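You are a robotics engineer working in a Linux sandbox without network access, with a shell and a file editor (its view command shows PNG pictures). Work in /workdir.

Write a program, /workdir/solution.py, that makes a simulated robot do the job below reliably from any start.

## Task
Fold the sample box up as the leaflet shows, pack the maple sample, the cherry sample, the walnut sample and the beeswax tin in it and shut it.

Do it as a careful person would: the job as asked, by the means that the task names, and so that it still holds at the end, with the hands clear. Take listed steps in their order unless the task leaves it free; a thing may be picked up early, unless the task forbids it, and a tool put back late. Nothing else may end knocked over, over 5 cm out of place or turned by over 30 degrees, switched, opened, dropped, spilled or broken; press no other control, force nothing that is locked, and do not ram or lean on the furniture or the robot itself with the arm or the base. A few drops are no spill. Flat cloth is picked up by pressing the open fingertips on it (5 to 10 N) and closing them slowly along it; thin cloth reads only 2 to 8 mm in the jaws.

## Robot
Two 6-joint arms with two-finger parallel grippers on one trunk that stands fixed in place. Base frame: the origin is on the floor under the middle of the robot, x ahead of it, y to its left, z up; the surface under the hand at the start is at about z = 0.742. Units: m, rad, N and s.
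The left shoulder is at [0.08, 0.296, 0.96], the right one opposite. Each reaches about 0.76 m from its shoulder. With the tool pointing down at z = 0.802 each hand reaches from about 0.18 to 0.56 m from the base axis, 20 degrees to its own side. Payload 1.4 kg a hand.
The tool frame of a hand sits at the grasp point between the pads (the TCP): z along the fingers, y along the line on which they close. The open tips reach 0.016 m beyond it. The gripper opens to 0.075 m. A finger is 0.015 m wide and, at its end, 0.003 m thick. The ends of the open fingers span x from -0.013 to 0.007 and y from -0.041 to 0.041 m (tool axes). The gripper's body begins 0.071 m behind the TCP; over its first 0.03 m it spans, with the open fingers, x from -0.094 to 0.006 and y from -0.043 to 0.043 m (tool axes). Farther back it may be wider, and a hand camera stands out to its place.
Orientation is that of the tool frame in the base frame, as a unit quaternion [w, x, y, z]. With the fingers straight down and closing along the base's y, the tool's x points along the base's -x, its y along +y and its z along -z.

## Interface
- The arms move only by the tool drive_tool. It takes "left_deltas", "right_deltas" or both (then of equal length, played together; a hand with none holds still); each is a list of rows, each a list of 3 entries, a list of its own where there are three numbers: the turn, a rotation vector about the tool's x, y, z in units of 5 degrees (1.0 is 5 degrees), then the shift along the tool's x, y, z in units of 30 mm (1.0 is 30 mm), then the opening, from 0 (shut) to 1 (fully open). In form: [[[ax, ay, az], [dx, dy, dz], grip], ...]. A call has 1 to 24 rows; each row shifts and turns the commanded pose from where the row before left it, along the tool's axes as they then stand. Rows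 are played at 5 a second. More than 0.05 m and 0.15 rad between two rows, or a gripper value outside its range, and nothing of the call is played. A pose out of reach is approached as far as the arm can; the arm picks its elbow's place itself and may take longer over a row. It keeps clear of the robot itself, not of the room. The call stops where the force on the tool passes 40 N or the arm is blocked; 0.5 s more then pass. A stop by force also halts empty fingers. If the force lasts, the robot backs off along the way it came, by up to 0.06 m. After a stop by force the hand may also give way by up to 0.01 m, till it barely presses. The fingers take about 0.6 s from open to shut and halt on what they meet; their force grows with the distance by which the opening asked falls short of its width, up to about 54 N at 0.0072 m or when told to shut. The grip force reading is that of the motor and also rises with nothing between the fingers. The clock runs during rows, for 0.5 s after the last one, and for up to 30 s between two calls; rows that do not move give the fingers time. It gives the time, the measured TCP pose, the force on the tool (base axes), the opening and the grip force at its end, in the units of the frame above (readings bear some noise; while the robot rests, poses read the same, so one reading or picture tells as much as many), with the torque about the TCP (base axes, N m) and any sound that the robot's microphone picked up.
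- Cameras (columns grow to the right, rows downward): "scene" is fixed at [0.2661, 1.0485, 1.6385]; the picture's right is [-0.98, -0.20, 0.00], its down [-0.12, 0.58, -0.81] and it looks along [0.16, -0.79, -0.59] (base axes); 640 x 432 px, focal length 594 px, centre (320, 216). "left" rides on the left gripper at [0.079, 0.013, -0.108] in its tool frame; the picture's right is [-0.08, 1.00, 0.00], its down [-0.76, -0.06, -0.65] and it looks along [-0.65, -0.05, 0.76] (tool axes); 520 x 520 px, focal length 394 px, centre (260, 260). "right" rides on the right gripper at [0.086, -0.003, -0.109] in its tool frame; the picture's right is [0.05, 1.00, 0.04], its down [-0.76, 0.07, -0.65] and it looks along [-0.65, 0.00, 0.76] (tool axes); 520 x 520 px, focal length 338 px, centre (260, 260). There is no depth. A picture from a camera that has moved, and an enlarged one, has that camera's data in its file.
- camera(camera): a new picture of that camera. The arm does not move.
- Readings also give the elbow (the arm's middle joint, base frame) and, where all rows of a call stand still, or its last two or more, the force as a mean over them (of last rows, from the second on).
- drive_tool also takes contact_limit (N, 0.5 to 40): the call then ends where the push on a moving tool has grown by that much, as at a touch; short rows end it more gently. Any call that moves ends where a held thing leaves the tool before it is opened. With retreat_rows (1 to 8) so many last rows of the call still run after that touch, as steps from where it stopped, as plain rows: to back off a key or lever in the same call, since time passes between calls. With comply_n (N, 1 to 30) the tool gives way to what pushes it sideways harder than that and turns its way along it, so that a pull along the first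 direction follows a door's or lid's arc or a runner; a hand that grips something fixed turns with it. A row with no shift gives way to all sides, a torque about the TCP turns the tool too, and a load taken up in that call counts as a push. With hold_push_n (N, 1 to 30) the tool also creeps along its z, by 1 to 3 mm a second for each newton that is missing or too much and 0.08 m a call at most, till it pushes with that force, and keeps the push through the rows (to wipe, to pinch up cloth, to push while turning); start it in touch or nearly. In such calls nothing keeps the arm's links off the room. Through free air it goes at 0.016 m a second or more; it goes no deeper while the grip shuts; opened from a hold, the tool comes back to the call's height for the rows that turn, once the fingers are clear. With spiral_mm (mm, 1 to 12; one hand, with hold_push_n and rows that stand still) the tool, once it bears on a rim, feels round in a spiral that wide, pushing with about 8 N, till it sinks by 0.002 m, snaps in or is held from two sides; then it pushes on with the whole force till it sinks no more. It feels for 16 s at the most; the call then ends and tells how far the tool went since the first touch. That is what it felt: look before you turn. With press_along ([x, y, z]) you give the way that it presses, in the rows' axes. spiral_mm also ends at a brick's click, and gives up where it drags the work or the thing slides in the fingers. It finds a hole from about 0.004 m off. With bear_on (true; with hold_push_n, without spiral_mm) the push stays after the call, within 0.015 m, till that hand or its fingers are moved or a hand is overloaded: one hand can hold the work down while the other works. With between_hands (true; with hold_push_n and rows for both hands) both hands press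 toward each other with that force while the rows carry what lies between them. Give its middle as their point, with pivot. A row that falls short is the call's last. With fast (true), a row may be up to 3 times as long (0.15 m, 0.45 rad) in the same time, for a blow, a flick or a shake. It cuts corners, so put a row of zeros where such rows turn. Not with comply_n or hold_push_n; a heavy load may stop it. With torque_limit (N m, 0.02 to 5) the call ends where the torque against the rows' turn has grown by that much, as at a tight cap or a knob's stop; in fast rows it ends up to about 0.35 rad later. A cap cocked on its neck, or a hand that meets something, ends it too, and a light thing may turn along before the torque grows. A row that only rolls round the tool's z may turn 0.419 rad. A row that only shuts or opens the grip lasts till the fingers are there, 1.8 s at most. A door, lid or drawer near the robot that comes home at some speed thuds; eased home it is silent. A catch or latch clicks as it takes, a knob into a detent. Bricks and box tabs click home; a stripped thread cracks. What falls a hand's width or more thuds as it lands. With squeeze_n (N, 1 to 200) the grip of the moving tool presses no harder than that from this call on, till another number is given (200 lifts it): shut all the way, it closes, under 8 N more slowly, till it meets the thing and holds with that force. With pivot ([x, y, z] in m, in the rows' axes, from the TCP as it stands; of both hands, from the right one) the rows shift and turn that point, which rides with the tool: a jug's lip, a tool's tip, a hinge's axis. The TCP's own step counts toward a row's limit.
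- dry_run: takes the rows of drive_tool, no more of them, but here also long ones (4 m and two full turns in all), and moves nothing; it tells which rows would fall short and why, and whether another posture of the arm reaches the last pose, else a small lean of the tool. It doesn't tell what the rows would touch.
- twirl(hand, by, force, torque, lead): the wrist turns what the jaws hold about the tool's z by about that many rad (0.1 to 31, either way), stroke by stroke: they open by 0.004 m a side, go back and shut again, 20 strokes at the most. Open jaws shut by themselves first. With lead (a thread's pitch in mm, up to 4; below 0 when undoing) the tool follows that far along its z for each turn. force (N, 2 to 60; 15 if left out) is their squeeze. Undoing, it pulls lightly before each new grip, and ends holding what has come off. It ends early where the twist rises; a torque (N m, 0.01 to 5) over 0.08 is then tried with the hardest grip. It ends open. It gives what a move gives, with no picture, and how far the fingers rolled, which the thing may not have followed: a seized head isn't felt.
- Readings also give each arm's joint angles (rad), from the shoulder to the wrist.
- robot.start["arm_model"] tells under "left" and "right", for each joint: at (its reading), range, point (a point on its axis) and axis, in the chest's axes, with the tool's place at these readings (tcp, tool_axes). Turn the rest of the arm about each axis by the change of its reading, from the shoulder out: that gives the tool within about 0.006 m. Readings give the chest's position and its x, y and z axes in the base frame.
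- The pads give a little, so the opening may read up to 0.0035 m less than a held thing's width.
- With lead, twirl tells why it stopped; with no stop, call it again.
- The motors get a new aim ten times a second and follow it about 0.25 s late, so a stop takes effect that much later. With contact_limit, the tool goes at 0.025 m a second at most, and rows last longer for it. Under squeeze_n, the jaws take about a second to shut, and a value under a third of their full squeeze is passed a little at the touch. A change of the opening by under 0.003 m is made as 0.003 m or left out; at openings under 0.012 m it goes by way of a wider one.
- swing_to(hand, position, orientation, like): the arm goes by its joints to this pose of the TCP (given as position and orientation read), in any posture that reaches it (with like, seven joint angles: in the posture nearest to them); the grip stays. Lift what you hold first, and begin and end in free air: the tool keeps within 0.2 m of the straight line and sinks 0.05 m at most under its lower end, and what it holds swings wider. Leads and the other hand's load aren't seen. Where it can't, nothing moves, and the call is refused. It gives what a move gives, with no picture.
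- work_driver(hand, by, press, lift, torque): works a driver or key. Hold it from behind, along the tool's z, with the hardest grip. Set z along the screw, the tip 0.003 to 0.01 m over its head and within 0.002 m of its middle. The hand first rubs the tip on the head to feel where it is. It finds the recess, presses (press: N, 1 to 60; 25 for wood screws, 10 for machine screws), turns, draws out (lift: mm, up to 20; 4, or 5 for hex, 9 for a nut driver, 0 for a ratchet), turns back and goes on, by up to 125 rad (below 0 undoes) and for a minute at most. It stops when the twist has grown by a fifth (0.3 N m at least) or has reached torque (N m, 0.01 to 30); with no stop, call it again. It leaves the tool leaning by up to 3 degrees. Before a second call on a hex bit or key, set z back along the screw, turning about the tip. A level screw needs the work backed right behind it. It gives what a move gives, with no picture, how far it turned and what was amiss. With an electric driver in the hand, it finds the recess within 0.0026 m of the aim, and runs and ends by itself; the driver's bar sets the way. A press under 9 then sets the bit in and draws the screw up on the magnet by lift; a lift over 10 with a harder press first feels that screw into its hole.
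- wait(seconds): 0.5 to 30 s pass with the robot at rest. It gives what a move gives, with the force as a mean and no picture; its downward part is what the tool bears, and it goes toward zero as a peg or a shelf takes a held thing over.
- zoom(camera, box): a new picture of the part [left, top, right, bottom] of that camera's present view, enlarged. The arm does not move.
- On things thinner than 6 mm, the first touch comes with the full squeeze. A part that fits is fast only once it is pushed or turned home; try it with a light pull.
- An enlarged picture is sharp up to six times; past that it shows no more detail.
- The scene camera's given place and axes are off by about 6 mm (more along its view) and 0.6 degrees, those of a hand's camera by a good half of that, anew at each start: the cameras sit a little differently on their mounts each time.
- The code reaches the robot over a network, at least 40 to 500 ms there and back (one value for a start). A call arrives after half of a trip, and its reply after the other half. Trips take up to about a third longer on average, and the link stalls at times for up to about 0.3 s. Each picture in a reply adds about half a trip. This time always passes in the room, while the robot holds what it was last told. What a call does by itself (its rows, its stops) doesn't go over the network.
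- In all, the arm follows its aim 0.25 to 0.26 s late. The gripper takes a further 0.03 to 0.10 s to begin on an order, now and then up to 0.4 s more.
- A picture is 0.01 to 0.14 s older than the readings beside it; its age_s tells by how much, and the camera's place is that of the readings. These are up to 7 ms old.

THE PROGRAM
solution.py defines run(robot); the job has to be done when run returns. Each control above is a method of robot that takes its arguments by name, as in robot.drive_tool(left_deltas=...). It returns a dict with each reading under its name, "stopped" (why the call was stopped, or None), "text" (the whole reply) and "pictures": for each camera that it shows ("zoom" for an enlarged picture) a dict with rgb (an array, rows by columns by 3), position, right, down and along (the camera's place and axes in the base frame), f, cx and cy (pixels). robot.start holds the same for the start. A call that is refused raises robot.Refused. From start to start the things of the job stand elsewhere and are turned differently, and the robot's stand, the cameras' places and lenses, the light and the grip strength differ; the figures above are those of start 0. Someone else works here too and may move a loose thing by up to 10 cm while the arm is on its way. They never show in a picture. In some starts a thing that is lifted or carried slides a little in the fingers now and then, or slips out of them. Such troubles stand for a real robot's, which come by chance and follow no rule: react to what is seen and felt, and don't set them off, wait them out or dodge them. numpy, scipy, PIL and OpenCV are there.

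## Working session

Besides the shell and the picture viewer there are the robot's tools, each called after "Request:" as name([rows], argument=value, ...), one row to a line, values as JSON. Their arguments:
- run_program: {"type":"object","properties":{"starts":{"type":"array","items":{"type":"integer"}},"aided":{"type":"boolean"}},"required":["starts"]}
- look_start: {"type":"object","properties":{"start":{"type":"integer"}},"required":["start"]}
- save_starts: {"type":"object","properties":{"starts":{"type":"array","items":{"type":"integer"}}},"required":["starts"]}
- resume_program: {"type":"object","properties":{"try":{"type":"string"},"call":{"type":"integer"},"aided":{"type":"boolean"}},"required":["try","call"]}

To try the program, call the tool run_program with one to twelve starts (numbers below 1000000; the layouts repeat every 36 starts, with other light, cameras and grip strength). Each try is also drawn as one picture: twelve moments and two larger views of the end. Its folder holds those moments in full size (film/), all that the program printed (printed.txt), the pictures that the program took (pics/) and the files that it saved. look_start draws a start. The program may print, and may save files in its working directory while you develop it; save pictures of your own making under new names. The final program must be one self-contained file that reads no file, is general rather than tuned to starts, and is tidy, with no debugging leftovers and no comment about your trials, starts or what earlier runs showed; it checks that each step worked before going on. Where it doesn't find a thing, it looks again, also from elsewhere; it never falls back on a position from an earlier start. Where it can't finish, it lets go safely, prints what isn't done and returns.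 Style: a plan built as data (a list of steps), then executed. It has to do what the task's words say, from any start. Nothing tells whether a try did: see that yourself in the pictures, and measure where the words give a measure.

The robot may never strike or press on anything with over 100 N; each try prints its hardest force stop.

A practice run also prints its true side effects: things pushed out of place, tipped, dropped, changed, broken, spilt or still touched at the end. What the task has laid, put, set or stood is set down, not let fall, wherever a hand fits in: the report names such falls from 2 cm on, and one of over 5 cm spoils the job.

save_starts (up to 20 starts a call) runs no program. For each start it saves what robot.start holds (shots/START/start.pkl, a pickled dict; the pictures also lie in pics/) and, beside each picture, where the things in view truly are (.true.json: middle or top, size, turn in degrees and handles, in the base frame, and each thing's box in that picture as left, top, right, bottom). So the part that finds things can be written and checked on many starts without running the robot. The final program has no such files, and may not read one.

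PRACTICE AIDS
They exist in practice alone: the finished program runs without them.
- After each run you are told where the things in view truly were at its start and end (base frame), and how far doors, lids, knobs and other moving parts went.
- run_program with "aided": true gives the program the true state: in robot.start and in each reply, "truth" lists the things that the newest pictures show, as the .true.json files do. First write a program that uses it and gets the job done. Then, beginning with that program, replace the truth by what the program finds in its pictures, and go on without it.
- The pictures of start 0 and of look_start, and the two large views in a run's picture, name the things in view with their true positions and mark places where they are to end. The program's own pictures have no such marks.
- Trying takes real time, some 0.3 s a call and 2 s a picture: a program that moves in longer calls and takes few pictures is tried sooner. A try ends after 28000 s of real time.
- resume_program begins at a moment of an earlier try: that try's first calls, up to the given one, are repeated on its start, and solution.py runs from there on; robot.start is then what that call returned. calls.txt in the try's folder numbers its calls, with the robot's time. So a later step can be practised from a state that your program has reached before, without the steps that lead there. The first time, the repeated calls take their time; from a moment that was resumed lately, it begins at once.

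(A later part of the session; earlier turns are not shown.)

```bash
cd /workdir && cat src/job.py
```

```text
# ---------------------------------------------------------------- moving and looking

TIP = vec(-0.001, 0, 0.0165)
USUAL_POSTURE = vec(0.5, 0.5, 1.4, 1, 1.57, 0)
PARKED = vec(-0.3, -0.7, 2.2, 1.2, 1.57, 0)
OVERVIEW = [vec(1.2, -0.4, 1.8, 1.3, 2.1, -1.8), vec(0.8, -0.4, 1.4, 1.3, 1.4, -1.7), vec(0.4, 0.1, 1.0, 1.3, 1.9, -1.9),
            vec(0.3, -0.1, 1.4, 1.4, 2.2, -1.9), vec(-0.2, -0.5, 1.9, 1.3, 2.2, -1.7)]


def tip_at(R, point, tip=TIP):
    return pose(R, point - R @ tip)


def lowest(R):
    """The part of the shut fingertips that meets a level surface first."""
    return TIP - vec(0.005, 0.003, 0) * np.tanh(15 * R[2, :3])


def raised(T, height):
    return pose(None, height * EZ) @ T


def withdrawn(T, height=0.055):
    """A hand's pose, raised along what stands between its jaws."""
    return pose(None, height * unit(EZ - T[:3, 1] * T[2, 1])) @ T


def borne_out(tally, names):
    """Whether enough of these panels' edges were found where they were looked for."""
    fitting, sought = sum((tally[name] for name in names), vec(2, 0))
    return fitting > 0.43 * sought


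class Option:
    """A way for a hand to do something: what speaks against it, the poses that it passes, and any detail."""

    def __init__(self, cost, poses, detail=None):
        self.cost, self.poses, self.detail = cost, poses, detail
        self.postures = self.balls = None

    def __lt__(self, other):
        return self.cost < other.cost


class Bench:
    """What is known of the workplace, and how the arms get about in it."""

    def __init__(self, robot):
        self.rig = Rig(robot)
        self.table = 0.742
        self.tabletop = Block(np.eye(4), (0.6, -0.5, 0), (1, 0.4, 1.1))
        self.carton, self.station, self.unsure = None, None, {}
        self.items, self.packed, self.carried = {}, {}, None
        self.clasping = set()

    def low_things(self, but=()):
        """The table and what lies on it, but for some panels or items."""
        return ([floor(self.table)] + (self.carton.blocks(but=but) if self.carton else [])
                + [item.block() for name, item in self.items.items() if name not in (*but, *self.packed, self.carried)])

    def travel(self, hand, q, extra=()):
        arm = self.rig.arms[hand]
        self.rig.anchor(hand)
        if np.abs(arm.aim - q).max() < 1e-3:
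            return
        obstacles = TRUNK + [self.tabletop] + self.low_things() + [Balls(self.rig.balls(other_hand(hand)))] + list(extra)
        way = find_way(arm, q, self.rig.gap(hand), obstacles)
        if way is None:
            raise Failure(f"the {hand} arm finds no free way")
        self.rig.swing(hand, way)

    def park(self, hand):
        self.let_go(hand)
        self.travel(hand, PARKED)

    def postures(self, hand, poses):
        """Motor angles for a series of poses; None if one is out of reach."""
        arm, found = self.rig.arms[hand], [USUAL_POSTURE]
        for T in poses:
            if np.linalg.norm(apply(T, (-0.044, 0, -0.166)) - arm.chain.points[0] - 0.04 * EZ) > 0.62:
                return None
            q, miss = arm.solve(T, found[-1])
            if miss > 5e-4:
                return None
            found.append(q)
        return found[1:]

    def feasible(self, hand, options, gap=0.0, but=(), avoid=(), fingers=6, still=99, press=0, pressing=1, also=()):
        """Yields the options that are in reach and leave room, the best first, with their postures and the space they take."""
        arm, ready = self.rig.arms[hand], []
        high, low = TRUNK + [self.tabletop], self.low_things(but) + list(also)
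        for option in sorted(options):
            while ready and ready[0].cost <= option.cost:
                yield heapq.heappop(ready)
            option.postures, spaces, room = self.postures(hand, option.poses), [], 1.0
            for k, q in enumerate(option.postures or ()):
                spaces.append(arm_balls(arm, q, gap))
                room = min(room, np.min((q - arm.chain.low) / SAFE_FROM_LOW), np.min((arm.chain.high - q) / SAFE_FROM_HIGH),
                           *((thing.clearance(spaces[k]) - 0.008) / 0.025 for thing in high),
                           *((thing.clearance(spaces[k]) - 0.012) / 0.04 for thing in avoid),
                           *(thing.clearance(spaces[k][fingers:]) / 0.012 for thing in (low if k < still else low[:1])))
            if spaces and room > 0 and press:
                spaces.append(arm_balls(arm, arm.beyond(option.postures[pressing], Goal(option.poses[pressing], -press * EZ, TIP).load), gap))
                room = min(room, *((thing.clearance(spaces[-1]) - 0.008) / 0.025 for thing in [*TRUNK, *avoid]))
            if spaces and room > 0:
                option.cost += 40 * (1 - room) + 70 * max(0, 1.1 - min(q[2] for q in option.postures))
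                option.balls = np.vstack(spaces)
                option.room = room #D
                heapq.heappush(ready, option)
        yield from sorted(ready)

    def choose(self, hand, options, *limits, **more):
        for option in self.feasible(hand, options, *limits, **more):
            tell(self, hand, option) #D
            return option
        raise Failure(f"the {hand} hand has no room")

    def team(self, workers, holders):
        """The best pair of a working and a holding hand's options that keep clear of each other."""
        workers, best = list(itertools.islice(workers, 30)), (np.inf, None)
        for holder in holders if workers else ():
            if holder.cost + workers[0].cost >= best[0]:
                break
            for worker in workers:
                room = min(1, (Balls(worker.balls).clearance(holder.balls) - 0.008) / 0.025)
                if room > 0:
                    best = min(best, (holder.cost + worker.cost + 40 * (1 - room), (worker, holder)))
        if best[1] is None:
            raise Failure("the hands have no room to work together")
        tell(self, 'work', best[1][0]); tell(self, 'hold', best[1][1], 'apart %.0f total %.0f' % (1000 * Balls(best[1][0].balls).clearance(best[1][1].balls), best[0])) #D
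        return best[1]

    def leanings(self, hand, point, most=50):
        """(Cost, orientation) of a hand that points down at a place."""
        home = unit((self.rig.arms[hand].chain.points[0] - point) * (1, 1, 0))
        for lean in range(0, most + 1, 10):
            for aside in (0, -30, 30, -60, 60, -90, 90) if lean else (0,):
                tilt = turn(np.cross(EZ, turn(EZ, aside) @ home), lean)
                for roll in (0, -45, 45, -90, 90):
                    yield lean ** 2 / 30 + abs(aside) / 30 + abs(roll) / 30, tilt @ tool_axes(-EZ, turn(EZ, roll) @ home)

    def approach(self, hand, option, gap, joining=False):
        """Takes a hand to the first pose of an option. Unless it joins the other hand, that one makes way if it must."""
        self.set_gap(hand, gap)
        if not joining and Balls(option.balls).clearance(self.rig.balls(other_hand(hand))) < 0.03:
            self.park(other_hand(hand))
        self.travel(hand, option.postures[0])

    def hold(self, hand, spots, workers, force=24, also=()):
        """Presses the box to the table at one of the spots (cost, nearer, lidward). Gives the other hand's option that suits it."""
        options = [Option(cost + more, [tip_at(R, self.carton.at(*spot, up), lowest(R)) for up in (30, 1.5, 70)])
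                   for cost, *spot in spots for more, R in self.leanings(hand, self.carton.at(*spot, 0), 40)]
        worker, holder = self.team(workers, self.feasible(hand, options, press=force, also=also))
        self.approach(hand, holder, 0)
        T = holder.poses[1]
        self.rig.move({hand: [Goal(raised(T, -0.001)), Goal(T, -force * EZ, lowest(T))]}, speed=0.06)
        return worker

    def clasps(self, handles):
        """(Cost, pose) of a hand that has a wall between its jaws; handles gives the spots for each wall."""
        carton = self.carton
        for wall, spots in handles.items():
            panel = carton.panels[wall]
            along = carton.place[:3, :3] @ panel.axis
            slope = carton.frames({wall: carton.angles[wall] - 90})[wall] @ inverse(carton.place)
            for (cost, *spot), side, lean in itertools.product(spots, (1, -1), range(-50, 51, 10)):
                R = turn(np.cross(EZ, along), lean) @ tool_axes(-EZ, side * along)
                yield cost + lean ** 2 / 40, slope @ tip_at(R, carton.at(*spot, 1000 * panel.length - 23))

    def clasp(self, hand, option, force=8, squeeze=25):
        """Takes a wall between the jaws and holds the box down by it."""
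        T = self.recheck(hand) @ option.poses[1]
        self.clasping.add(hand)
        self.rig.move({hand: [Goal(withdrawn(T, 0.035)), Goal(T), Goal(T, opening=0), Goal(T, rows=5), Goal(T, -force * EZ, TIP)]},
                      speed=0.06, squeeze_n=squeeze)
        return T

    def hold_by(self, hand, handles, workers):
        """Holds the box by a wall. Gives the other hand's option that suits it."""
        options = [Option(cost, [withdrawn(T), T]) for cost, T in self.clasps(handles)]
        worker, holder = self.team(workers, self.feasible(hand, options, 0.03, but=self.carton.carried_by(*handles), press=8))
        self.approach(hand, holder, 0.034)
        self.clasp(hand, holder)
        return worker

    def let_go(self, hand, height=0.06):
        """Lifts a hand that presses on the box or clasps it."""
        if hand in self.clasping:
            T = self.rig.tool(hand)
            self.rig.move({hand: [Goal(T, opening=0.034), Goal(T, rows=4), Goal(withdrawn(T, height))]}, squeeze_n=200)
            self.clasping.remove(hand)
        elif self.rig.arms[hand].load.any():
            T = self.rig.aim(hand)
            self.rig.move({hand: [Goal(T), Goal(raised(T, 0.01), rows=2), Goal(raised(T, height))]})

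    def free_hands(self):
        for hand in HANDS:
            self.let_go(hand)

    def settle(self, hand, goal, within=0.0012):
        """Brings a hand that has come to rest near a goal closer to it."""
        for _ in range(3):
            lag = goal.pose[:3, 3] - self.rig.tool(hand)[:3, 3]
            if np.linalg.norm(lag) < within:
                break
            further = copy.copy(goal)
            further.pose = pose(None, np.clip(0.8 * lag, -0.006, 0.006)) @ self.rig.aim(hand)
            self.rig.move({hand: further})

    def set_gap(self, hand, gap):
        if abs(self.rig.arms[hand].grip * 0.075 - gap) > 1e-4:
            self.rig.move({hand: Goal(self.rig.aim(hand), opening=gap)}, rest=2, squeeze_n=200)

    def viewpoint(self, hand, point, toward):
        """Takes a hand to where its camera looks down on a point, from about the given side."""
        arm, options = self.rig.arms[hand], []
        sight = arm.mount[:3, :3] @ unit((0, -0.17, 1))
        for aside in range(-150, 181, 30):
            for lean in (-20, 0, 20):
                for sideways in (0, -20, 20):
                    R = tool_axes(-EZ, turn(EZ, aside) @ toward) @ turn(EY, -lean) @ turn(EX, sideways)
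                    for distance in (0.33, 0.39):
                        T = tip_at(R, point, arm.mount[:3, 3] + distance * sight)
                        options.append(Option(abs(aside) / 4 + (lean + 20) / 5 + abs(sideways) / 10 + 30 * distance, [T]))
        avoid = [Balls(self.rig.balls(other_hand(hand))), floor(self.table + 0.02)]
        self.travel(hand, self.choose(hand, options, self.rig.gap(hand), fingers=0, avoid=avoid).postures[0])

    def watch(self, *hands, reach=0.015):
        """Finds the box and the creases in doubt anew, with these hands' cameras and the scene camera."""
        carton, corners = self.carton, self.carton.corners()
        for hand in hands:
            self.rig.anchor(hand)
        views = [*map(self.rig.look, hands), self.rig.look_scene(np.vstack([corners, corners + 0.05 * EZ]))]
        place, angles, eyes = carton.place, carton.angles, [view.place for view in views]
        before = copy.deepcopy(self.carton), eyes #D
        for reach in [reach] + [wider for wider in (0.048, 0.12) if wider > reach]:
            carton.angles = dict(angles)
            tally = carton.track(views, self.unsure, reach)
            report(self, views, before, self.unsure, reach, tally) #D
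            strain = max(np.linalg.norm(np.cross(*(apply(inverse(T), carton.place[:3, 3]) for T in (eye, view.place))))
                         / np.linalg.norm(eye[:3, 3] - place[:3, 3]) for eye, view in zip(eyes, views))
            if strain < 0.008 and sum(tally.values())[0] > 40 and borne_out(tally, tally) and borne_out(tally, self.unsure):
                self.unsure = {}
                return tally
            carton.place, carton.angles = place, angles
            for view, eye in zip(views, eyes):
                view.place = eye
        raise Failure("the box isn't seen where it should be")

    def recheck(self, *hands):
        """Makes sure that the box is still about where the hands were sent. Gives the way that it has moved."""
        before = self.carton.place
        self.watch(*hands, reach=0.006)
        if np.linalg.norm(difference(before, self.carton.place) * (1, 1, 0, 0, 0, 0.15)) > 0.02:
            raise Failure("the box has been moved")
        return self.carton.place @ inverse(before)
```

```bash
cd /workdir && cat src/fold.py
```

```text
# ---------------------------------------------------------------- folding

ROLLED = ("front wall", "wall top", "inner wall")
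# Where the base lies for the work: how far toward the front's hand, least distance from the robot and from the table's rim.
STATIONS = {"first": (0.07, 0.44, 0.19), "front": (0.07, 0.395, 0.09), "back": (-0.01, 0.395, 0.09)}
STAND_OFF = pose(None, (0.03, 0, -0.06))


def springback(angle):
    """By how many degrees a crease opens again after it was bent that far."""
    return min(angle, 0.42 * angle + 6)


def corner_drop(R):
    """How far the middle of a leaning fingertip stands above its lower corner."""
    return 0.005 * abs(R[2, 0]) * EZ


class Crease:
    """A panel's crease, at the spot where a finger works it."""

    DEPTH, BEHIND = 0.014, 0.012

    def __init__(self, carton, name, spot=(0, 0)):
        panel, T = carton.panels[name], carton.place
        self.name, self.width = name, np.ptp(panel.corners @ panel.axis)
        self.length = max(np.max((carton.panels[other].corners - panel.crease) @ panel.out) for other in carton.carried_by(name))
        self.span, self.radius = self.length + self.BEHIND, self.length - self.DEPTH
        self.out, self.axis = T[:3, :3] @ panel.out, T[:3, :3] @ panel.axis
        self.origin = apply(T, panel.crease)
        self.origin += self.axis * (self.axis @ (carton.at(*spot, 0) - self.origin))

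    def radial(self, angle):
        return cosd(angle) * self.out + sind(angle) * EZ

    def normal(self, angle):
        return self.radial(angle + 90)

    def finger(self, R, gap):
        """The tip of the outer finger's pad in the tool frame."""
        return TIP + np.sign(R[:, 1] @ self.out) * gap / 2 * EY

    def straddles(self):
        """(Cost, orientation) of a hand whose jaws close across the crease."""
        for side, lean in itertools.product((1, -1), range(-40, 41, 10)):
            yield lean ** 2 / 30, turn(self.out, lean) @ tool_axes(-EZ, side * self.axis)

    def above(self, R):
        return tip_at(R, self.origin + 0.02 * self.out + 0.08 * EZ)

    def pinched(self, R, roll):
        """The pose with the inner fingertip on the card just behind the crease and the outer one at the panel's edge."""
        point = self.origin - self.BEHIND * self.out + CARD / 2 * EZ + corner_drop(R)
        return tip_at(turn(self.axis, roll) @ R, point, self.finger(R, -self.span))

    def pinching(self, R, roll, opening=None, push=4, press=23):
        return Goal(self.pinched(R, roll), -press * EZ - push * self.out, self.finger(R, -self.span), opening, 2)

    def pushed(self, angle, moment=0.0):
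        """Where the tip of a finger is that holds the panel at an angle, and the force that it needs."""
        face = self.origin - CARD / 2 * self.normal(angle)
        if angle > 90:
            return face + self.radius * self.radial(angle), moment / self.radius * (self.normal(angle) - 0.25 * self.radial(angle))
        way, depth = self.normal(max(angle, 80)), min(self.DEPTH, self.length * sind(angle))
        return face + self.length * self.radial(angle) - depth * EZ, moment / self.length * way / (way @ self.normal(angle))

    def stages(self, R, start, peak):
        """Poses that a hand passes as it pushes the panel from one angle to another."""
        return [self.above(R)] + [tip_at(R, self.pushed(angle)[0] + outside * self.out, self.finger(R, gap))
                                  for angle, gap, outside in ((start, 0.066, 0.008), (min(80, peak), 0.035, 0), (peak, 0.035, 0))]

    def held_at(self, point):
        """The angle at which the panel is held by a finger with its tip at this point, and the tip's distance from the crease."""
        run, rise = (point - self.origin) @ self.out, (point - self.origin) @ EZ
        radius = max(np.hypot(run, rise), CARD)
        if run > CARD / 2:
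            return np.degrees(np.arccos(min(1, (run - CARD / 2) / self.length))), radius
        return np.degrees(np.arctan2(-run, rise) + np.arcsin(CARD / 2 / radius)) + 90, radius


class Job(Bench):
    stiffness = 0.026

    def hand(self, role):
        """The hand at the box's "front" or the one at its "lid"."""
        return HANDS[(role == "lid") == (self.carton.near > 0)]

    def slide(self, station):
        """Drags the box, its lid still flat, to a station with the fingertips of both hands."""
        carton, rig, target = self.carton, self.rig, self.workplace(station)
        self.station = station
        for _ in range(4):
            middle = pose(None, (0, 0.07, 0))
            miss = difference(carton.place @ middle, target @ middle)
            print('slide miss', miss[:2]*1000, np.degrees(miss[5:])) #D
            if np.linalg.norm(miss[:2]) < 0.015 and abs(miss[5]) < 0.06:
                return
            motions = [blend(carton.place @ middle, target @ middle, share) @ inverse(carton.place @ middle)
                       for share in np.linspace(0, 1.08, 7)]
            ways = {}
            for hand in HANDS:
                self.park(hand)
                self.set_gap(hand, 0)
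            for role, lidwards in (("front", (-25, 15) if carton.locked else (-60, -105)), ("lid", (200, 260, 305))):
                hand, options = self.hand(role), []
                for nearer, lidward in itertools.product((0, 65), lidwards):
                    track = [apply(motion, carton.at(nearer, lidward, 1.5)) for motion in motions]
                    points = (track[0] + 0.03 * EZ, *track[::3], track[-1] + 0.06 * EZ)
                    options += [Option(2 * cost + nearer / 30, [tip_at(R, point) for point in points], (R, track))
                                for cost, R in self.leanings(hand, track[3], 30) if self.tabletop.room(np.array(track)) > 0.015]
                option = self.choose(hand, options, still=2)
                self.travel(hand, option.postures[0])
                R, track = option.detail
                pull = 5 * (track[-1] - track[0]) / max(0.008, np.linalg.norm(track[-1] - track[0]))
                ways[hand] = [Goal(option.poses[1], -11 * EZ, TIP)] + [Goal(tip_at(R, p), pull - 11 * EZ, TIP) for p in track[1:]]
            rig.move({hand: [Goal(way[0].pose)] + way for hand, way in ways.items()}, speed=0.03)
            for _ in range(3):
                lags = {hand: (apply(way[-1].pose, TIP) - apply(rig.tool(hand), TIP)) * (1, 1, 0) for hand, way in ways.items()}
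                print('    lags', [l*1000 for l in lags.values()]) #D
                if np.abs(list(lags.values())).max() < 0.005:
                    break
                rig.move({hand: Goal(pose(None, np.clip(lag, -0.02, 0.02)) @ rig.aim(hand), rig.arms[hand].load[:3], TIP)
                          for hand, lag in lags.items()}, speed=0.03)
            stand = {hand: rig.tool(hand) for hand in HANDS}
            rig.move({hand: [Goal(T, -7 * EZ, TIP), Goal(T), Goal(raised(T, 0.05), rows=3)] for hand, T in stand.items()})
            self.park(self.hand("lid"))
            self.viewpoint(self.hand("front"), apply(target, (0, 0.04, 0)), carton.way(1, -1, 0))
            carton.place = target.copy()
            self.watch(self.hand("front"), reach=0.12)
        raise Failure("the box doesn't slide to its place")

    def prise(self, name, firsts, seconds, least=13):
        """Starts the first panel: one hand springs its edge off the table in a pinch, so that the other gets a deeper bite."""
        rig, carton, starter, finisher = self.rig, self.carton, self.hand("lid"), self.hand("front")
        if carton.angles[name] >= least:
            return

        def options(spots, roll):
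            for cost, *spot in spots:
                crease = Crease(carton, name, spot)
                yield from (Option(cost + more, [crease.above(R), crease.pinched(R, -5), crease.pinched(R, roll)], (R, spot))
                            for more, R in crease.straddles() if R[2, 0] < (0.4 if roll > 10 else 1))

        self.free_hands()
        second, first = self.team(self.feasible(finisher, options(seconds, 34), 0.07, press=22),
                                  self.feasible(starter, options(firsts, 6), 0.063, press=22))
        self.approach(starter, first, 0.063)
        self.approach(finisher, second, 0.07, joining=True)
        self.recheck(*HANDS)
        self.unsure = {name: (0, 50)}
        (R, start), (S, finish) = ((option.detail[0], Crease(carton, name, option.detail[1])) for option in (first, second))
        push = self.feel_edge(starter, R, start)
        rig.move({starter: [start.pinching(R, -4.5, push=push, press=10), start.pinching(R, -3.5)]})
        s1(self, starter, start.finger(R, start.span), 'pressed'); print(angles(rig.robot)) #D
        self.bite(starter, R, start, -3.5, start.span - 0.0032)
        rig.move({starter: [start.pinching(R, roll) for roll in (0, 3, 6)]})
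        print('     sprung', rig.gap(starter), rig.reply[starter+'_gripper_force'], angles(rig.robot)) #D
        finish.origin += finish.out * (finish.out @ (start.origin - finish.origin))
        rig.move({finisher: [Goal(raised(finish.pinched(S, -1), 0.02)), Goal(finish.pinched(S, -1)), finish.pinching(S, -1, push=0)]}, speed=0.06)
        s1(self, finisher, finish.finger(S, -rig.gap(finisher)), 'pressed'); print(angles(rig.robot)) #D
        self.bite(finisher, S, finish, -1, finish.span)
        peek(self, finisher, 'bitten') #D
        rig.move({starter: start.pinching(R, 6, 0.072, 0), finisher: finish.pinching(S, 0)})
        self.let_go(starter, 0.08)
        print('     alone', rig.gap(finisher), rig.reply[finisher+'_gripper_force'], angles(rig.robot)) #D
        tighter = rig.arms[finisher].grip * 0.075 - 0.0032
        rig.move({finisher: [finish.pinching(S, roll, tighter if roll > 17 else None) for roll in range(2, 35, 4)]})
        print('     peak', rig.gap(finisher), rig.reply[finisher+'_gripper_force'], angles(rig.robot)); s1(self, finisher, finish.finger(S, -rig.gap(finisher))) #D
        rig.move({finisher: [*(finish.pinching(S, roll) for roll in (26, 18, 12)), finish.pinching(S, 9, 0.072, 0)]})
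        self.let_go(finisher, 0.08)
        self.watch(*HANDS, reach=0.03)
        if carton.angles[name] < least:
            raise Failure(f"the {name} doesn't come off the table")

    def feel_edge(self, hand, R, crease):
        """Sets the outer fingertip on the table and slides it in till it shoves a flat panel's edge. Gives the push that this took."""
        rig, tip, tipped, push = self.rig, crease.finger(R, crease.span), turn(crease.axis, -6) @ R, 1.5
        edge = crease.pushed(0)[0] + corner_drop(R)
        over = Goal(tip_at(tipped, edge + 0.008 * (crease.out + EZ), tip))
        rig.move({hand: over}, speed=0.08)
        self.settle(hand, over, 0.002)
        for step in (0.008, 0.003, 0.003, 0.003, 0.003):
            rig.move({hand: Goal(raised(rig.aim(hand), -step))}, speed=0.04, rest=2)
            s1(self, hand, tip, 'touch') #D
            if rig.push(hand, tip)[2] < -1.8:
                break
        inside = vec(*(edge - 0.005 * crease.out)[:2], apply(rig.tool(hand), tip)[2])
        for _ in range(8):
            rig.move({hand: Goal(tip_at(tipped, inside, tip), -2 * EZ - push * crease.out, tip, rows=2)}, speed=0.02, rest=1)
            s1(self, hand, tip, 'edge %.1f' % push) #D
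            if (apply(rig.tool(hand), tip) - inside) @ crease.out < 0.0015:
                break
            push += 0.6
        crease.origin += (np.eye(3) - np.outer(crease.axis, crease.axis)) @ (apply(rig.tool(hand), tip) - edge)
        return push

    def bite(self, hand, R, crease, roll, gap):
        """Closes the jaws of a pinching hand step by step, till they squeeze the panel."""
        for closer in np.arange(3) * 0.0032:
            self.rig.move({hand: crease.pinching(R, roll, gap - closer)}, rest=1)
            print('     bite', self.rig.gap(hand), self.rig.reply[hand+'_gripper_force'], angles(self.rig.robot)) #D
            if self.rig.reply[hand + "_gripper_force"] > 9:
                return

    def lever(self, role, name, pins, handles, tilt, lags=(0,), least=12):
        """Starts a flat panel's crease: one hand pins the panel to the table, the other tilts the box up by a wall."""
        hand, rig, carton = self.hand(role), self.rig, self.carton
        crease, risen, options = Crease(carton, name), copy.copy(carton), []
        if carton.angles[name] >= least:
            return

        def tilted(T, angle, lag=0.0):
            """A pose that goes along with the box, but for a share of the turn, by which the wall bends or swivels in the jaws."""
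            pivot = T[:3, 3] if abs(T[:3, 1] @ crease.axis) > 0.7 else apply(withdrawn(T, -0.028), TIP)
            return about(crease.origin, turn(crease.axis, -angle)) @ about(pivot, turn(crease.axis, lag * angle)) @ T

        for (cost, T), lag in itertools.product(self.clasps(handles), lags):
            options.append(Option(cost + 40 * lag, [withdrawn(T), T, tilted(T, tilt / 2, lag), tilted(T, tilt, lag)], lag))
        risen.place = tilted(carton.place, tilt)
        self.free_hands()
        lifters = self.feasible(hand, options, 0.03, but=carton.carried_by(*handles))
        option = self.hold(other_hand(hand), pins, lifters, 27, risen.blocks(but=carton.carried_by(name)))
        lag, rest = option.detail, tilt - springback(tilt)
        print('    lag', lag) #D
        self.approach(hand, option, 0.034, joining=True)
        T, crease = self.clasp(hand, option, 0, 10 if lag else 30), Crease(carton, name)
        self.unsure = {name: (0, 45)}
        rig.move({hand: [Goal(tilted(T, angle, lag), 1.5 * EZ) for angle in np.linspace(0, tilt, 6)[1:]]}, speed=0.06, rest=1)
        s1(self, hand) #D
        peek(self, tag='lever') #D
        rig.move({hand: [Goal(tilted(T, angle, lag)) for angle in np.linspace(tilt, rest, 4)]}, speed=0.08)
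        self.let_go(other_hand(hand), 0.08)
        rig.move({hand: [Goal(tilted(T, angle, lag)) for angle in np.linspace(rest, 0, 4)]}, speed=0.06, rest=1)
        self.let_go(hand)
        self.watch(*HANDS)
        if carton.angles[name] < least:
            raise Failure(f"the {name} stays flat")

    def hoist(self, name, holds, handles, tilt, least=10):
        """Starts a flat panel's crease: one hand holds the base down, the other lifts the lid by a standing panel."""
        hand, rig, carton = self.hand("lid"), self.rig, self.carton
        if carton.angles[name] >= least:
            return

        def lifted(T, angle):
            crease = Crease(carton, name)
            return about(crease.origin, turn(crease.axis, angle - carton.angles[name])) @ T

        options = [Option(cost, [withdrawn(T), T, lifted(T, tilt / 2), lifted(T, tilt)]) for cost, T in self.clasps(handles)]
        self.free_hands()
        option = self.hold(other_hand(hand), holds, self.feasible(hand, options, 0.03, but=list(handles)), 15)
        self.approach(hand, option, 0.034, joining=True)
        T, rest = self.clasp(hand, option, 0, 30), tilt - springback(tilt)
        self.unsure = {name: (0, 45), "lid": (-10, 25)}
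        rig.move({hand: [Goal(lifted(T, angle), EZ) for angle in np.linspace(carton.angles[name], tilt, 6)]}, speed=0.1, rest=1)
        s1(self, hand); peek(self, tag='lever') #D
        rig.move({hand: [Goal(lifted(T, angle)) for angle in np.linspace(tilt, rest, 4)]}, speed=0.1, rest=1)
        self.let_go(hand)
        carton.angles[name] = rest
        self.watch(hand)
        if carton.angles[name] < least:
            raise Failure(f"the {name} stays flat")

    def sweep(self, hand, R, crease, peak):
        """Pushes a raised panel over to an angle with the pad of one finger, and eases it back."""
        rig, start = self.rig, self.carton.angles[crease.name]
        wide, lift = max(0.035, crease.length * cosd(start) + 0.019), corner_drop(R)

        def goal(angle, share=1.0, extra=0.0):
            gap = np.interp(angle, (start, max(80, start + 1)), (wide, 0.035))
            point, force = crease.pushed(angle, self.stiffness * crease.width * springback(max(angle, 90)))
            tip, force = crease.finger(R, gap), force * np.interp(angle - start, (0, 25), (0.8, 1.05 if angle <= 90 else 0.95))
            return Goal(tip_at(R, point + lift, tip), share * force + extra * unit(force), tip, gap)

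        first = goal(start, 0)
        beside = pose(None, 0.008 * crease.out) @ first.pose
        rig.move({hand: [Goal(withdrawn(beside, 0.035), opening=first.opening), Goal(beside), first]}, speed=0.06)
        angle, extra = start, 0.0
        if start < 60:
            rig.move({hand: [goal(angle) for angle in (start, *np.linspace(start, 60, 7))]}, speed=0.02)
            angle = 60
            s1(self, hand, crease.finger(R, rig.gap(hand)), '60') #D
        for _ in range(18):
            aim = min(angle + 10, peak)
            rig.move({hand: goal(aim, min(1, (aim - start) / springback(aim)), extra)}, speed=0.02)
            before, (angle, radius) = angle, crease.held_at(apply(rig.tool(hand), crease.finger(R, rig.gap(hand))) - lift)
            print('     ~ %.0f is %.0f r %.0f' % (aim, angle, 1000 * radius), 'ff', dirn(self, rig.arms[hand].load[:3]), 'push', dirn(self, rig.push(hand, crease.finger(R, 0.035))), true_angle(self, crease.name)) #D
            if angle > min(peak - 1.5, 165) or radius > crease.length + 0.003:
                break
            crease.radius = crease.length - np.clip(crease.length - radius + 0.002, 0.01, crease.DEPTH)
            extra = np.clip(extra + np.interp(angle, (100, 140), (0.08, 0.4)) * max(aim + 3 - angle, -3), -2, 0 if before <= 80 < angle else 16)
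        if peak > 165:
            angle = peak
            rig.move({hand: goal(peak, 1, 12)}, speed=0.02, rest=3)
        peek(self, hand, 'peak') #D
        rest = angle - springback(angle)
        back = [goal(step, max(0, 0.7 * (step - rest) / (angle - rest))) for step in np.linspace(angle, rest - 12, 8)]
        rig.move({hand: back + [Goal(withdrawn(back[-1].pose, 0.045)), Goal(crease.above(R))]}, speed=0.05, rest=1)
        self.carton.angles[crease.name] = rest

    def nudge(self, hand, R, crease, angle):
        """Pushes a panel that leans in too far back to an angle, with the inner finger."""
        def goal(angle, depth=0.008):
            point = crease.origin + crease.length * crease.radial(angle) - CARD / 2 * crease.out - depth * EZ
            return Goal(tip_at(R, point, crease.finger(R, -0.035)))

        clear = self.carton.angles[crease.name] + 12
        self.rig.move({hand: [goal(clear, -0.02), goal(clear), goal(angle)]}, speed=0.04, rest=1)
        self.settle(hand, goal(angle))
        self.rig.move({hand: [goal(clear), goal(clear, -0.02), Goal(crease.above(R))]}, speed=0.05, rest=1)

    def fold(self, role, name, spots, holds, peak, least, most=180):
        """Folds a panel over to a peak angle, at one of the spots, so that it stays between two angles."""
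        hand, carton, options = self.hand(role), self.carton, []
        if least <= carton.angles[name] <= most:
            return
        for cost, *spot in spots:
            crease = Crease(carton, name, spot)
            options += [Option(cost + more, crease.stages(R, carton.angles[name], peak), (R, spot)) for more, R in crease.straddles()]
        self.free_hands()
        option = self.hold(other_hand(hand), holds, self.feasible(hand, options, 0.06, carton.carried_by(name), press=22, pressing=-1))
        (R, spot), aim = option.detail, (least + most) / 2
        self.travel(hand, option.postures[0])
        self.recheck(hand)
        for _ in range(4):
            self.unsure = {name: (0, 120), **{ear: (-55, 5) for ear in carton.carried_by(name)[1:]}}
            if carton.angles[name] < least:
                self.sweep(hand, R, Crease(carton, name, spot), peak)
                self.watch(hand)
            else:
                self.set_gap(hand, 0.035)
                self.nudge(hand, R, Crease(carton, name, spot), aim)
                self.watch(hand)
                aim += (least + most) / 2 - carton.angles[name]
            if least <= carton.angles[name] <= most:
                return
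        raise Failure(f"the {name} doesn't stay up")

    def on_ear(self, name, angle, facing, lean):
        """The pose of a hand that has an ear between its jaws."""
        ear = self.carton.panels[name]
        up = self.carton.panels[ear.parent].out
        R = turn(ear.axis, max(0, -angle)) @ tool_axes(-up, facing * ear.out) @ turn(EY, lean)
        return (self.carton.frames({name: angle, ear.parent: 92})[name]
                @ tip_at(R, ear.crease + (0.041 + 0.003 * facing) * ear.out + 0.045 * up, vec(-0.007, 0, -0.002)))

    def tuck(self, role, name, holds, peak=160, least=75):
        """Twists an ear inward between the jaws, so far that it stays at about a right angle."""
        hand, rig, carton = self.hand(role), self.rig, self.carton
        side, start, options = carton.panels[name].parent, carton.angles[name], []
        if start >= least:
            return
        for facing, first, last in itertools.product((1, -1), range(-30, 31, 15), range(-30, 31, 15)):
            def grasp(angle, facing=facing, leans=(first, last)):
                return self.on_ear(name, angle, facing, np.interp(angle, (0, 150), leans))
            poses = [raised(grasp(start), 0.05)] + [grasp(angle) for angle in np.linspace(start, peak + 3, 5)] + [raised(grasp(85), 0.05)]
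            options.append(Option((abs(first) + abs(last) + abs(first - last)) / 4, poses, grasp))
        self.free_hands()
        workers = self.feasible(hand, options, 0.026, but=[name, side])
        option = (self.hold_by if isinstance(holds, dict) else self.hold)(other_hand(hand), holds, workers)
        grasp = option.detail
        self.set_gap(hand, 0.04)
        self.travel(hand, option.postures[0])
        self.recheck(hand)
        for _ in range(3):
            self.unsure = {side: (55, 100), name: (-45, 130)}
            first, start, rest = grasp(carton.angles[name]), max(carton.angles[name], 0), peak - 4 - springback(peak)
            rig.move({hand: [Goal(raised(first, 0.04)), Goal(first), Goal(grasp(start), opening=0.02), Goal(grasp(start), opening=0.005, rows=3)]}, speed=0.06)
            rig.move({hand: [Goal(grasp(angle)) for angle in np.linspace(start, peak, 12)]}, speed=0.04, rest=1)
            s1(self, hand); print('      ', np.degrees(difference(rig.aim(hand), rig.tool(hand))[3:]), angles(rig.robot)) #D
            rig.move({hand: [Goal(grasp(angle), opening=gap) for angle, gap in np.linspace((peak - 5, 0.013), (rest, 0.03), 6)]
                      + [Goal(raised(grasp(rest), 0.05))]}, speed=0.06, rest=1)
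            carton.angles[name] = rest
            self.watch(hand)
            if carton.angles[name] >= least:
                return
            peak = min(peak + least + 8 - carton.angles[name], 170)
        raise Failure(f"the {name} doesn't stay in")

    def rolling(self, R, angles, gap):
        """The goal for the leading finger that holds the front wall, its top and the inner wall at these angles."""
        carton, depth, total = self.carton, 0.019, sum(angles)
        frames, inward = carton.frames(dict(zip(ROLLED, angles))), carton.way(0, 1, 0)
        T = frames["inner wall"]
        contact = apply(T, (0, -0.1873 + depth * np.interp(total, (100, 120), (0, 1)), -CARD / 2))
        tip = contact - np.interp(total, (100, 120), (1, 0)) * (min(depth, contact[2] - self.table) * EZ + 0.27 * depth * inward) - 0.003 * inward
        force = np.interp(angles[0], (15, 60), (3.8, 2.6)) * inward + np.interp(angles[0], (0, 30, 85), (1, 0, -1.5)) * EZ
        point = TIP + np.sign(R[:, 1] @ inward) * gap / 2 * EY
        return Goal(tip_at(R, tip + corner_drop(R), point), force, point, gap)

    def roll_front(self, holds):
        hand, rig, carton = self.hand("front"), self.rig, self.carton
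        crease = Crease(carton, "wall top")
        if carton.locked:
            return
        options = [Option(cost, [crease.above(R), *(self.rolling(R, angles, 0.045).pose
                                                    for angles in ((0, 15, 0), (45, 40, 5), (90, 60, 10), (90, 90, 80)))], R)
                   for cost, R in crease.straddles()]
        self.free_hands()
        option = self.hold(other_hand(hand), holds, self.feasible(hand, options, 0.066, but=ROLLED))
        R = option.detail
        self.travel(hand, option.postures[0])
        self.recheck(hand)
        self.unsure = dict(zip(ROLLED, ((0, 91), (0, 100), (0, 110))))
        self.roll(hand, R)
        self.check_roll(hand)

    def check_roll(self, hand):
        """Takes the front wall for locked if both tabs were heard to click, or else if it is seen to stay."""
        carton, braced = self.carton, ("near side", "far side", "near front ear", "far front ear")
        carton.angles.update(zip((*ROLLED, *braced), (89.5, 81, 98.5, *[89.5] * 4)))
        if self.rig.clicks < 2:
            self.watch(hand)
            if carton.angles["front wall"] < 85 or sum(carton.angles[name] for name in ROLLED) < 262:
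                raise Failure("the front wall doesn't stay rolled")
        carton.locked, self.unsure = {*ROLLED, *braced}, {}
        self.watch(hand)

    def roll(self, hand, R):
        """Pushes the front wall up by the inner wall's edge, and goes on over the ears and down."""
        rig, carton, inward = self.rig, self.carton, self.carton.way(0, 1, 0)

        def finger(gap):
            return TIP + np.sign(R[:, 1] @ inward) * gap / 2 * EY

        def reached():
            return carton.measure(apply(rig.tool(hand), finger(rig.gap(hand))) - corner_drop(R))[1:]

        def goal(lidward, up, push, press, gap=0.066):
            point = carton.at(0, lidward, up) + corner_drop(R)
            return Goal(tip_at(R, point, finger(gap)), push * inward - press * EZ, finger(gap), gap)

        def tell(tag): print('    ', tag, reached(), 'g%.1f' % (rig.gap(hand) * 1000), dirn(self, rig.push(hand, finger(rig.gap(hand)))), angles(rig.robot)) #D
        start = vec(*(carton.angles[name] for name in ROLLED))
        first = pose(None, carton.way(0, -0.007, 0)) @ self.rolling(R, start, 0.012).pose
        rig.move({hand: [Goal(raised(first, 0.03), opening=0.012), Goal(first)]}, speed=0.06)
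        top, inner = max(40, start[1] + 12), start[2] + 11
        stages = [(*start, 0.012), (start[0] + 6, start[1] + 12, inner - 5, 0.012), (max(35, start[0] + 10), top, inner, 0.03), (85, top + 10, inner, 0.06)]
        rig.move({hand: [self.rolling(R, values[:3], values[3]) for a, b in zip(stages, stages[1:]) for values in np.linspace(a, b, 5)[1:]]}, speed=0.025)
        tell('up') #D
        for press in (8, 8, 12, 15):
            for g in (goal(-51, 64, 1.5, 3.5), goal(-48, 54, 1.5, 5), goal(-48, 42, 1.5, press)):
                rig.move({hand: g}, speed=0.025)
                tell('') #D
            if reached()[1] < 46:
                break
            rig.move({hand: goal(-54, 72, 2, 2)}, speed=0.025)
            tell('ease') #D
        rig.move({hand: [goal(-50, 38, 0, 6, 0.04), goal(-57, 30, 0, 5, 0.027), goal(-57, 10, 0, 4, 0.027)]}, speed=0.025)
        tell('down') #D
        rig.clicks = 0
        shut = goal(-73, 14, 2, 0, 0.01)
        shut.opening = 0
        rig.move({hand: shut}, speed=0.025, rest=5, squeeze_n=40)
        rig.move({hand: shut}, rest=3, squeeze_n=200)
        tell('shut') #D
        T = rig.tool(hand)
        tilted = about(apply(T, TIP), turn(np.cross(EZ, inward), 9)) @ T
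        rig.move({hand: [Goal(T, -18 * EZ), Goal(tilted, -18 * EZ, rows=5), Goal(T, rows=5), Goal(T, opening=0.035, rows=3),
                         Goal(raised(T, 0.055))]}, speed=0.06)
        self.set_gap(hand, 0)
        top = tip_at(R, carton.at(0, -75, 54))
        rig.move({hand: [Goal(top), Goal(top, -27 * EZ, TIP), Goal(top, -27 * EZ, TIP, rows=2), Goal(top), Goal(raised(top, 0.05))]}, speed=0.06)
        tell('locked %d' % rig.clicks) #D
```

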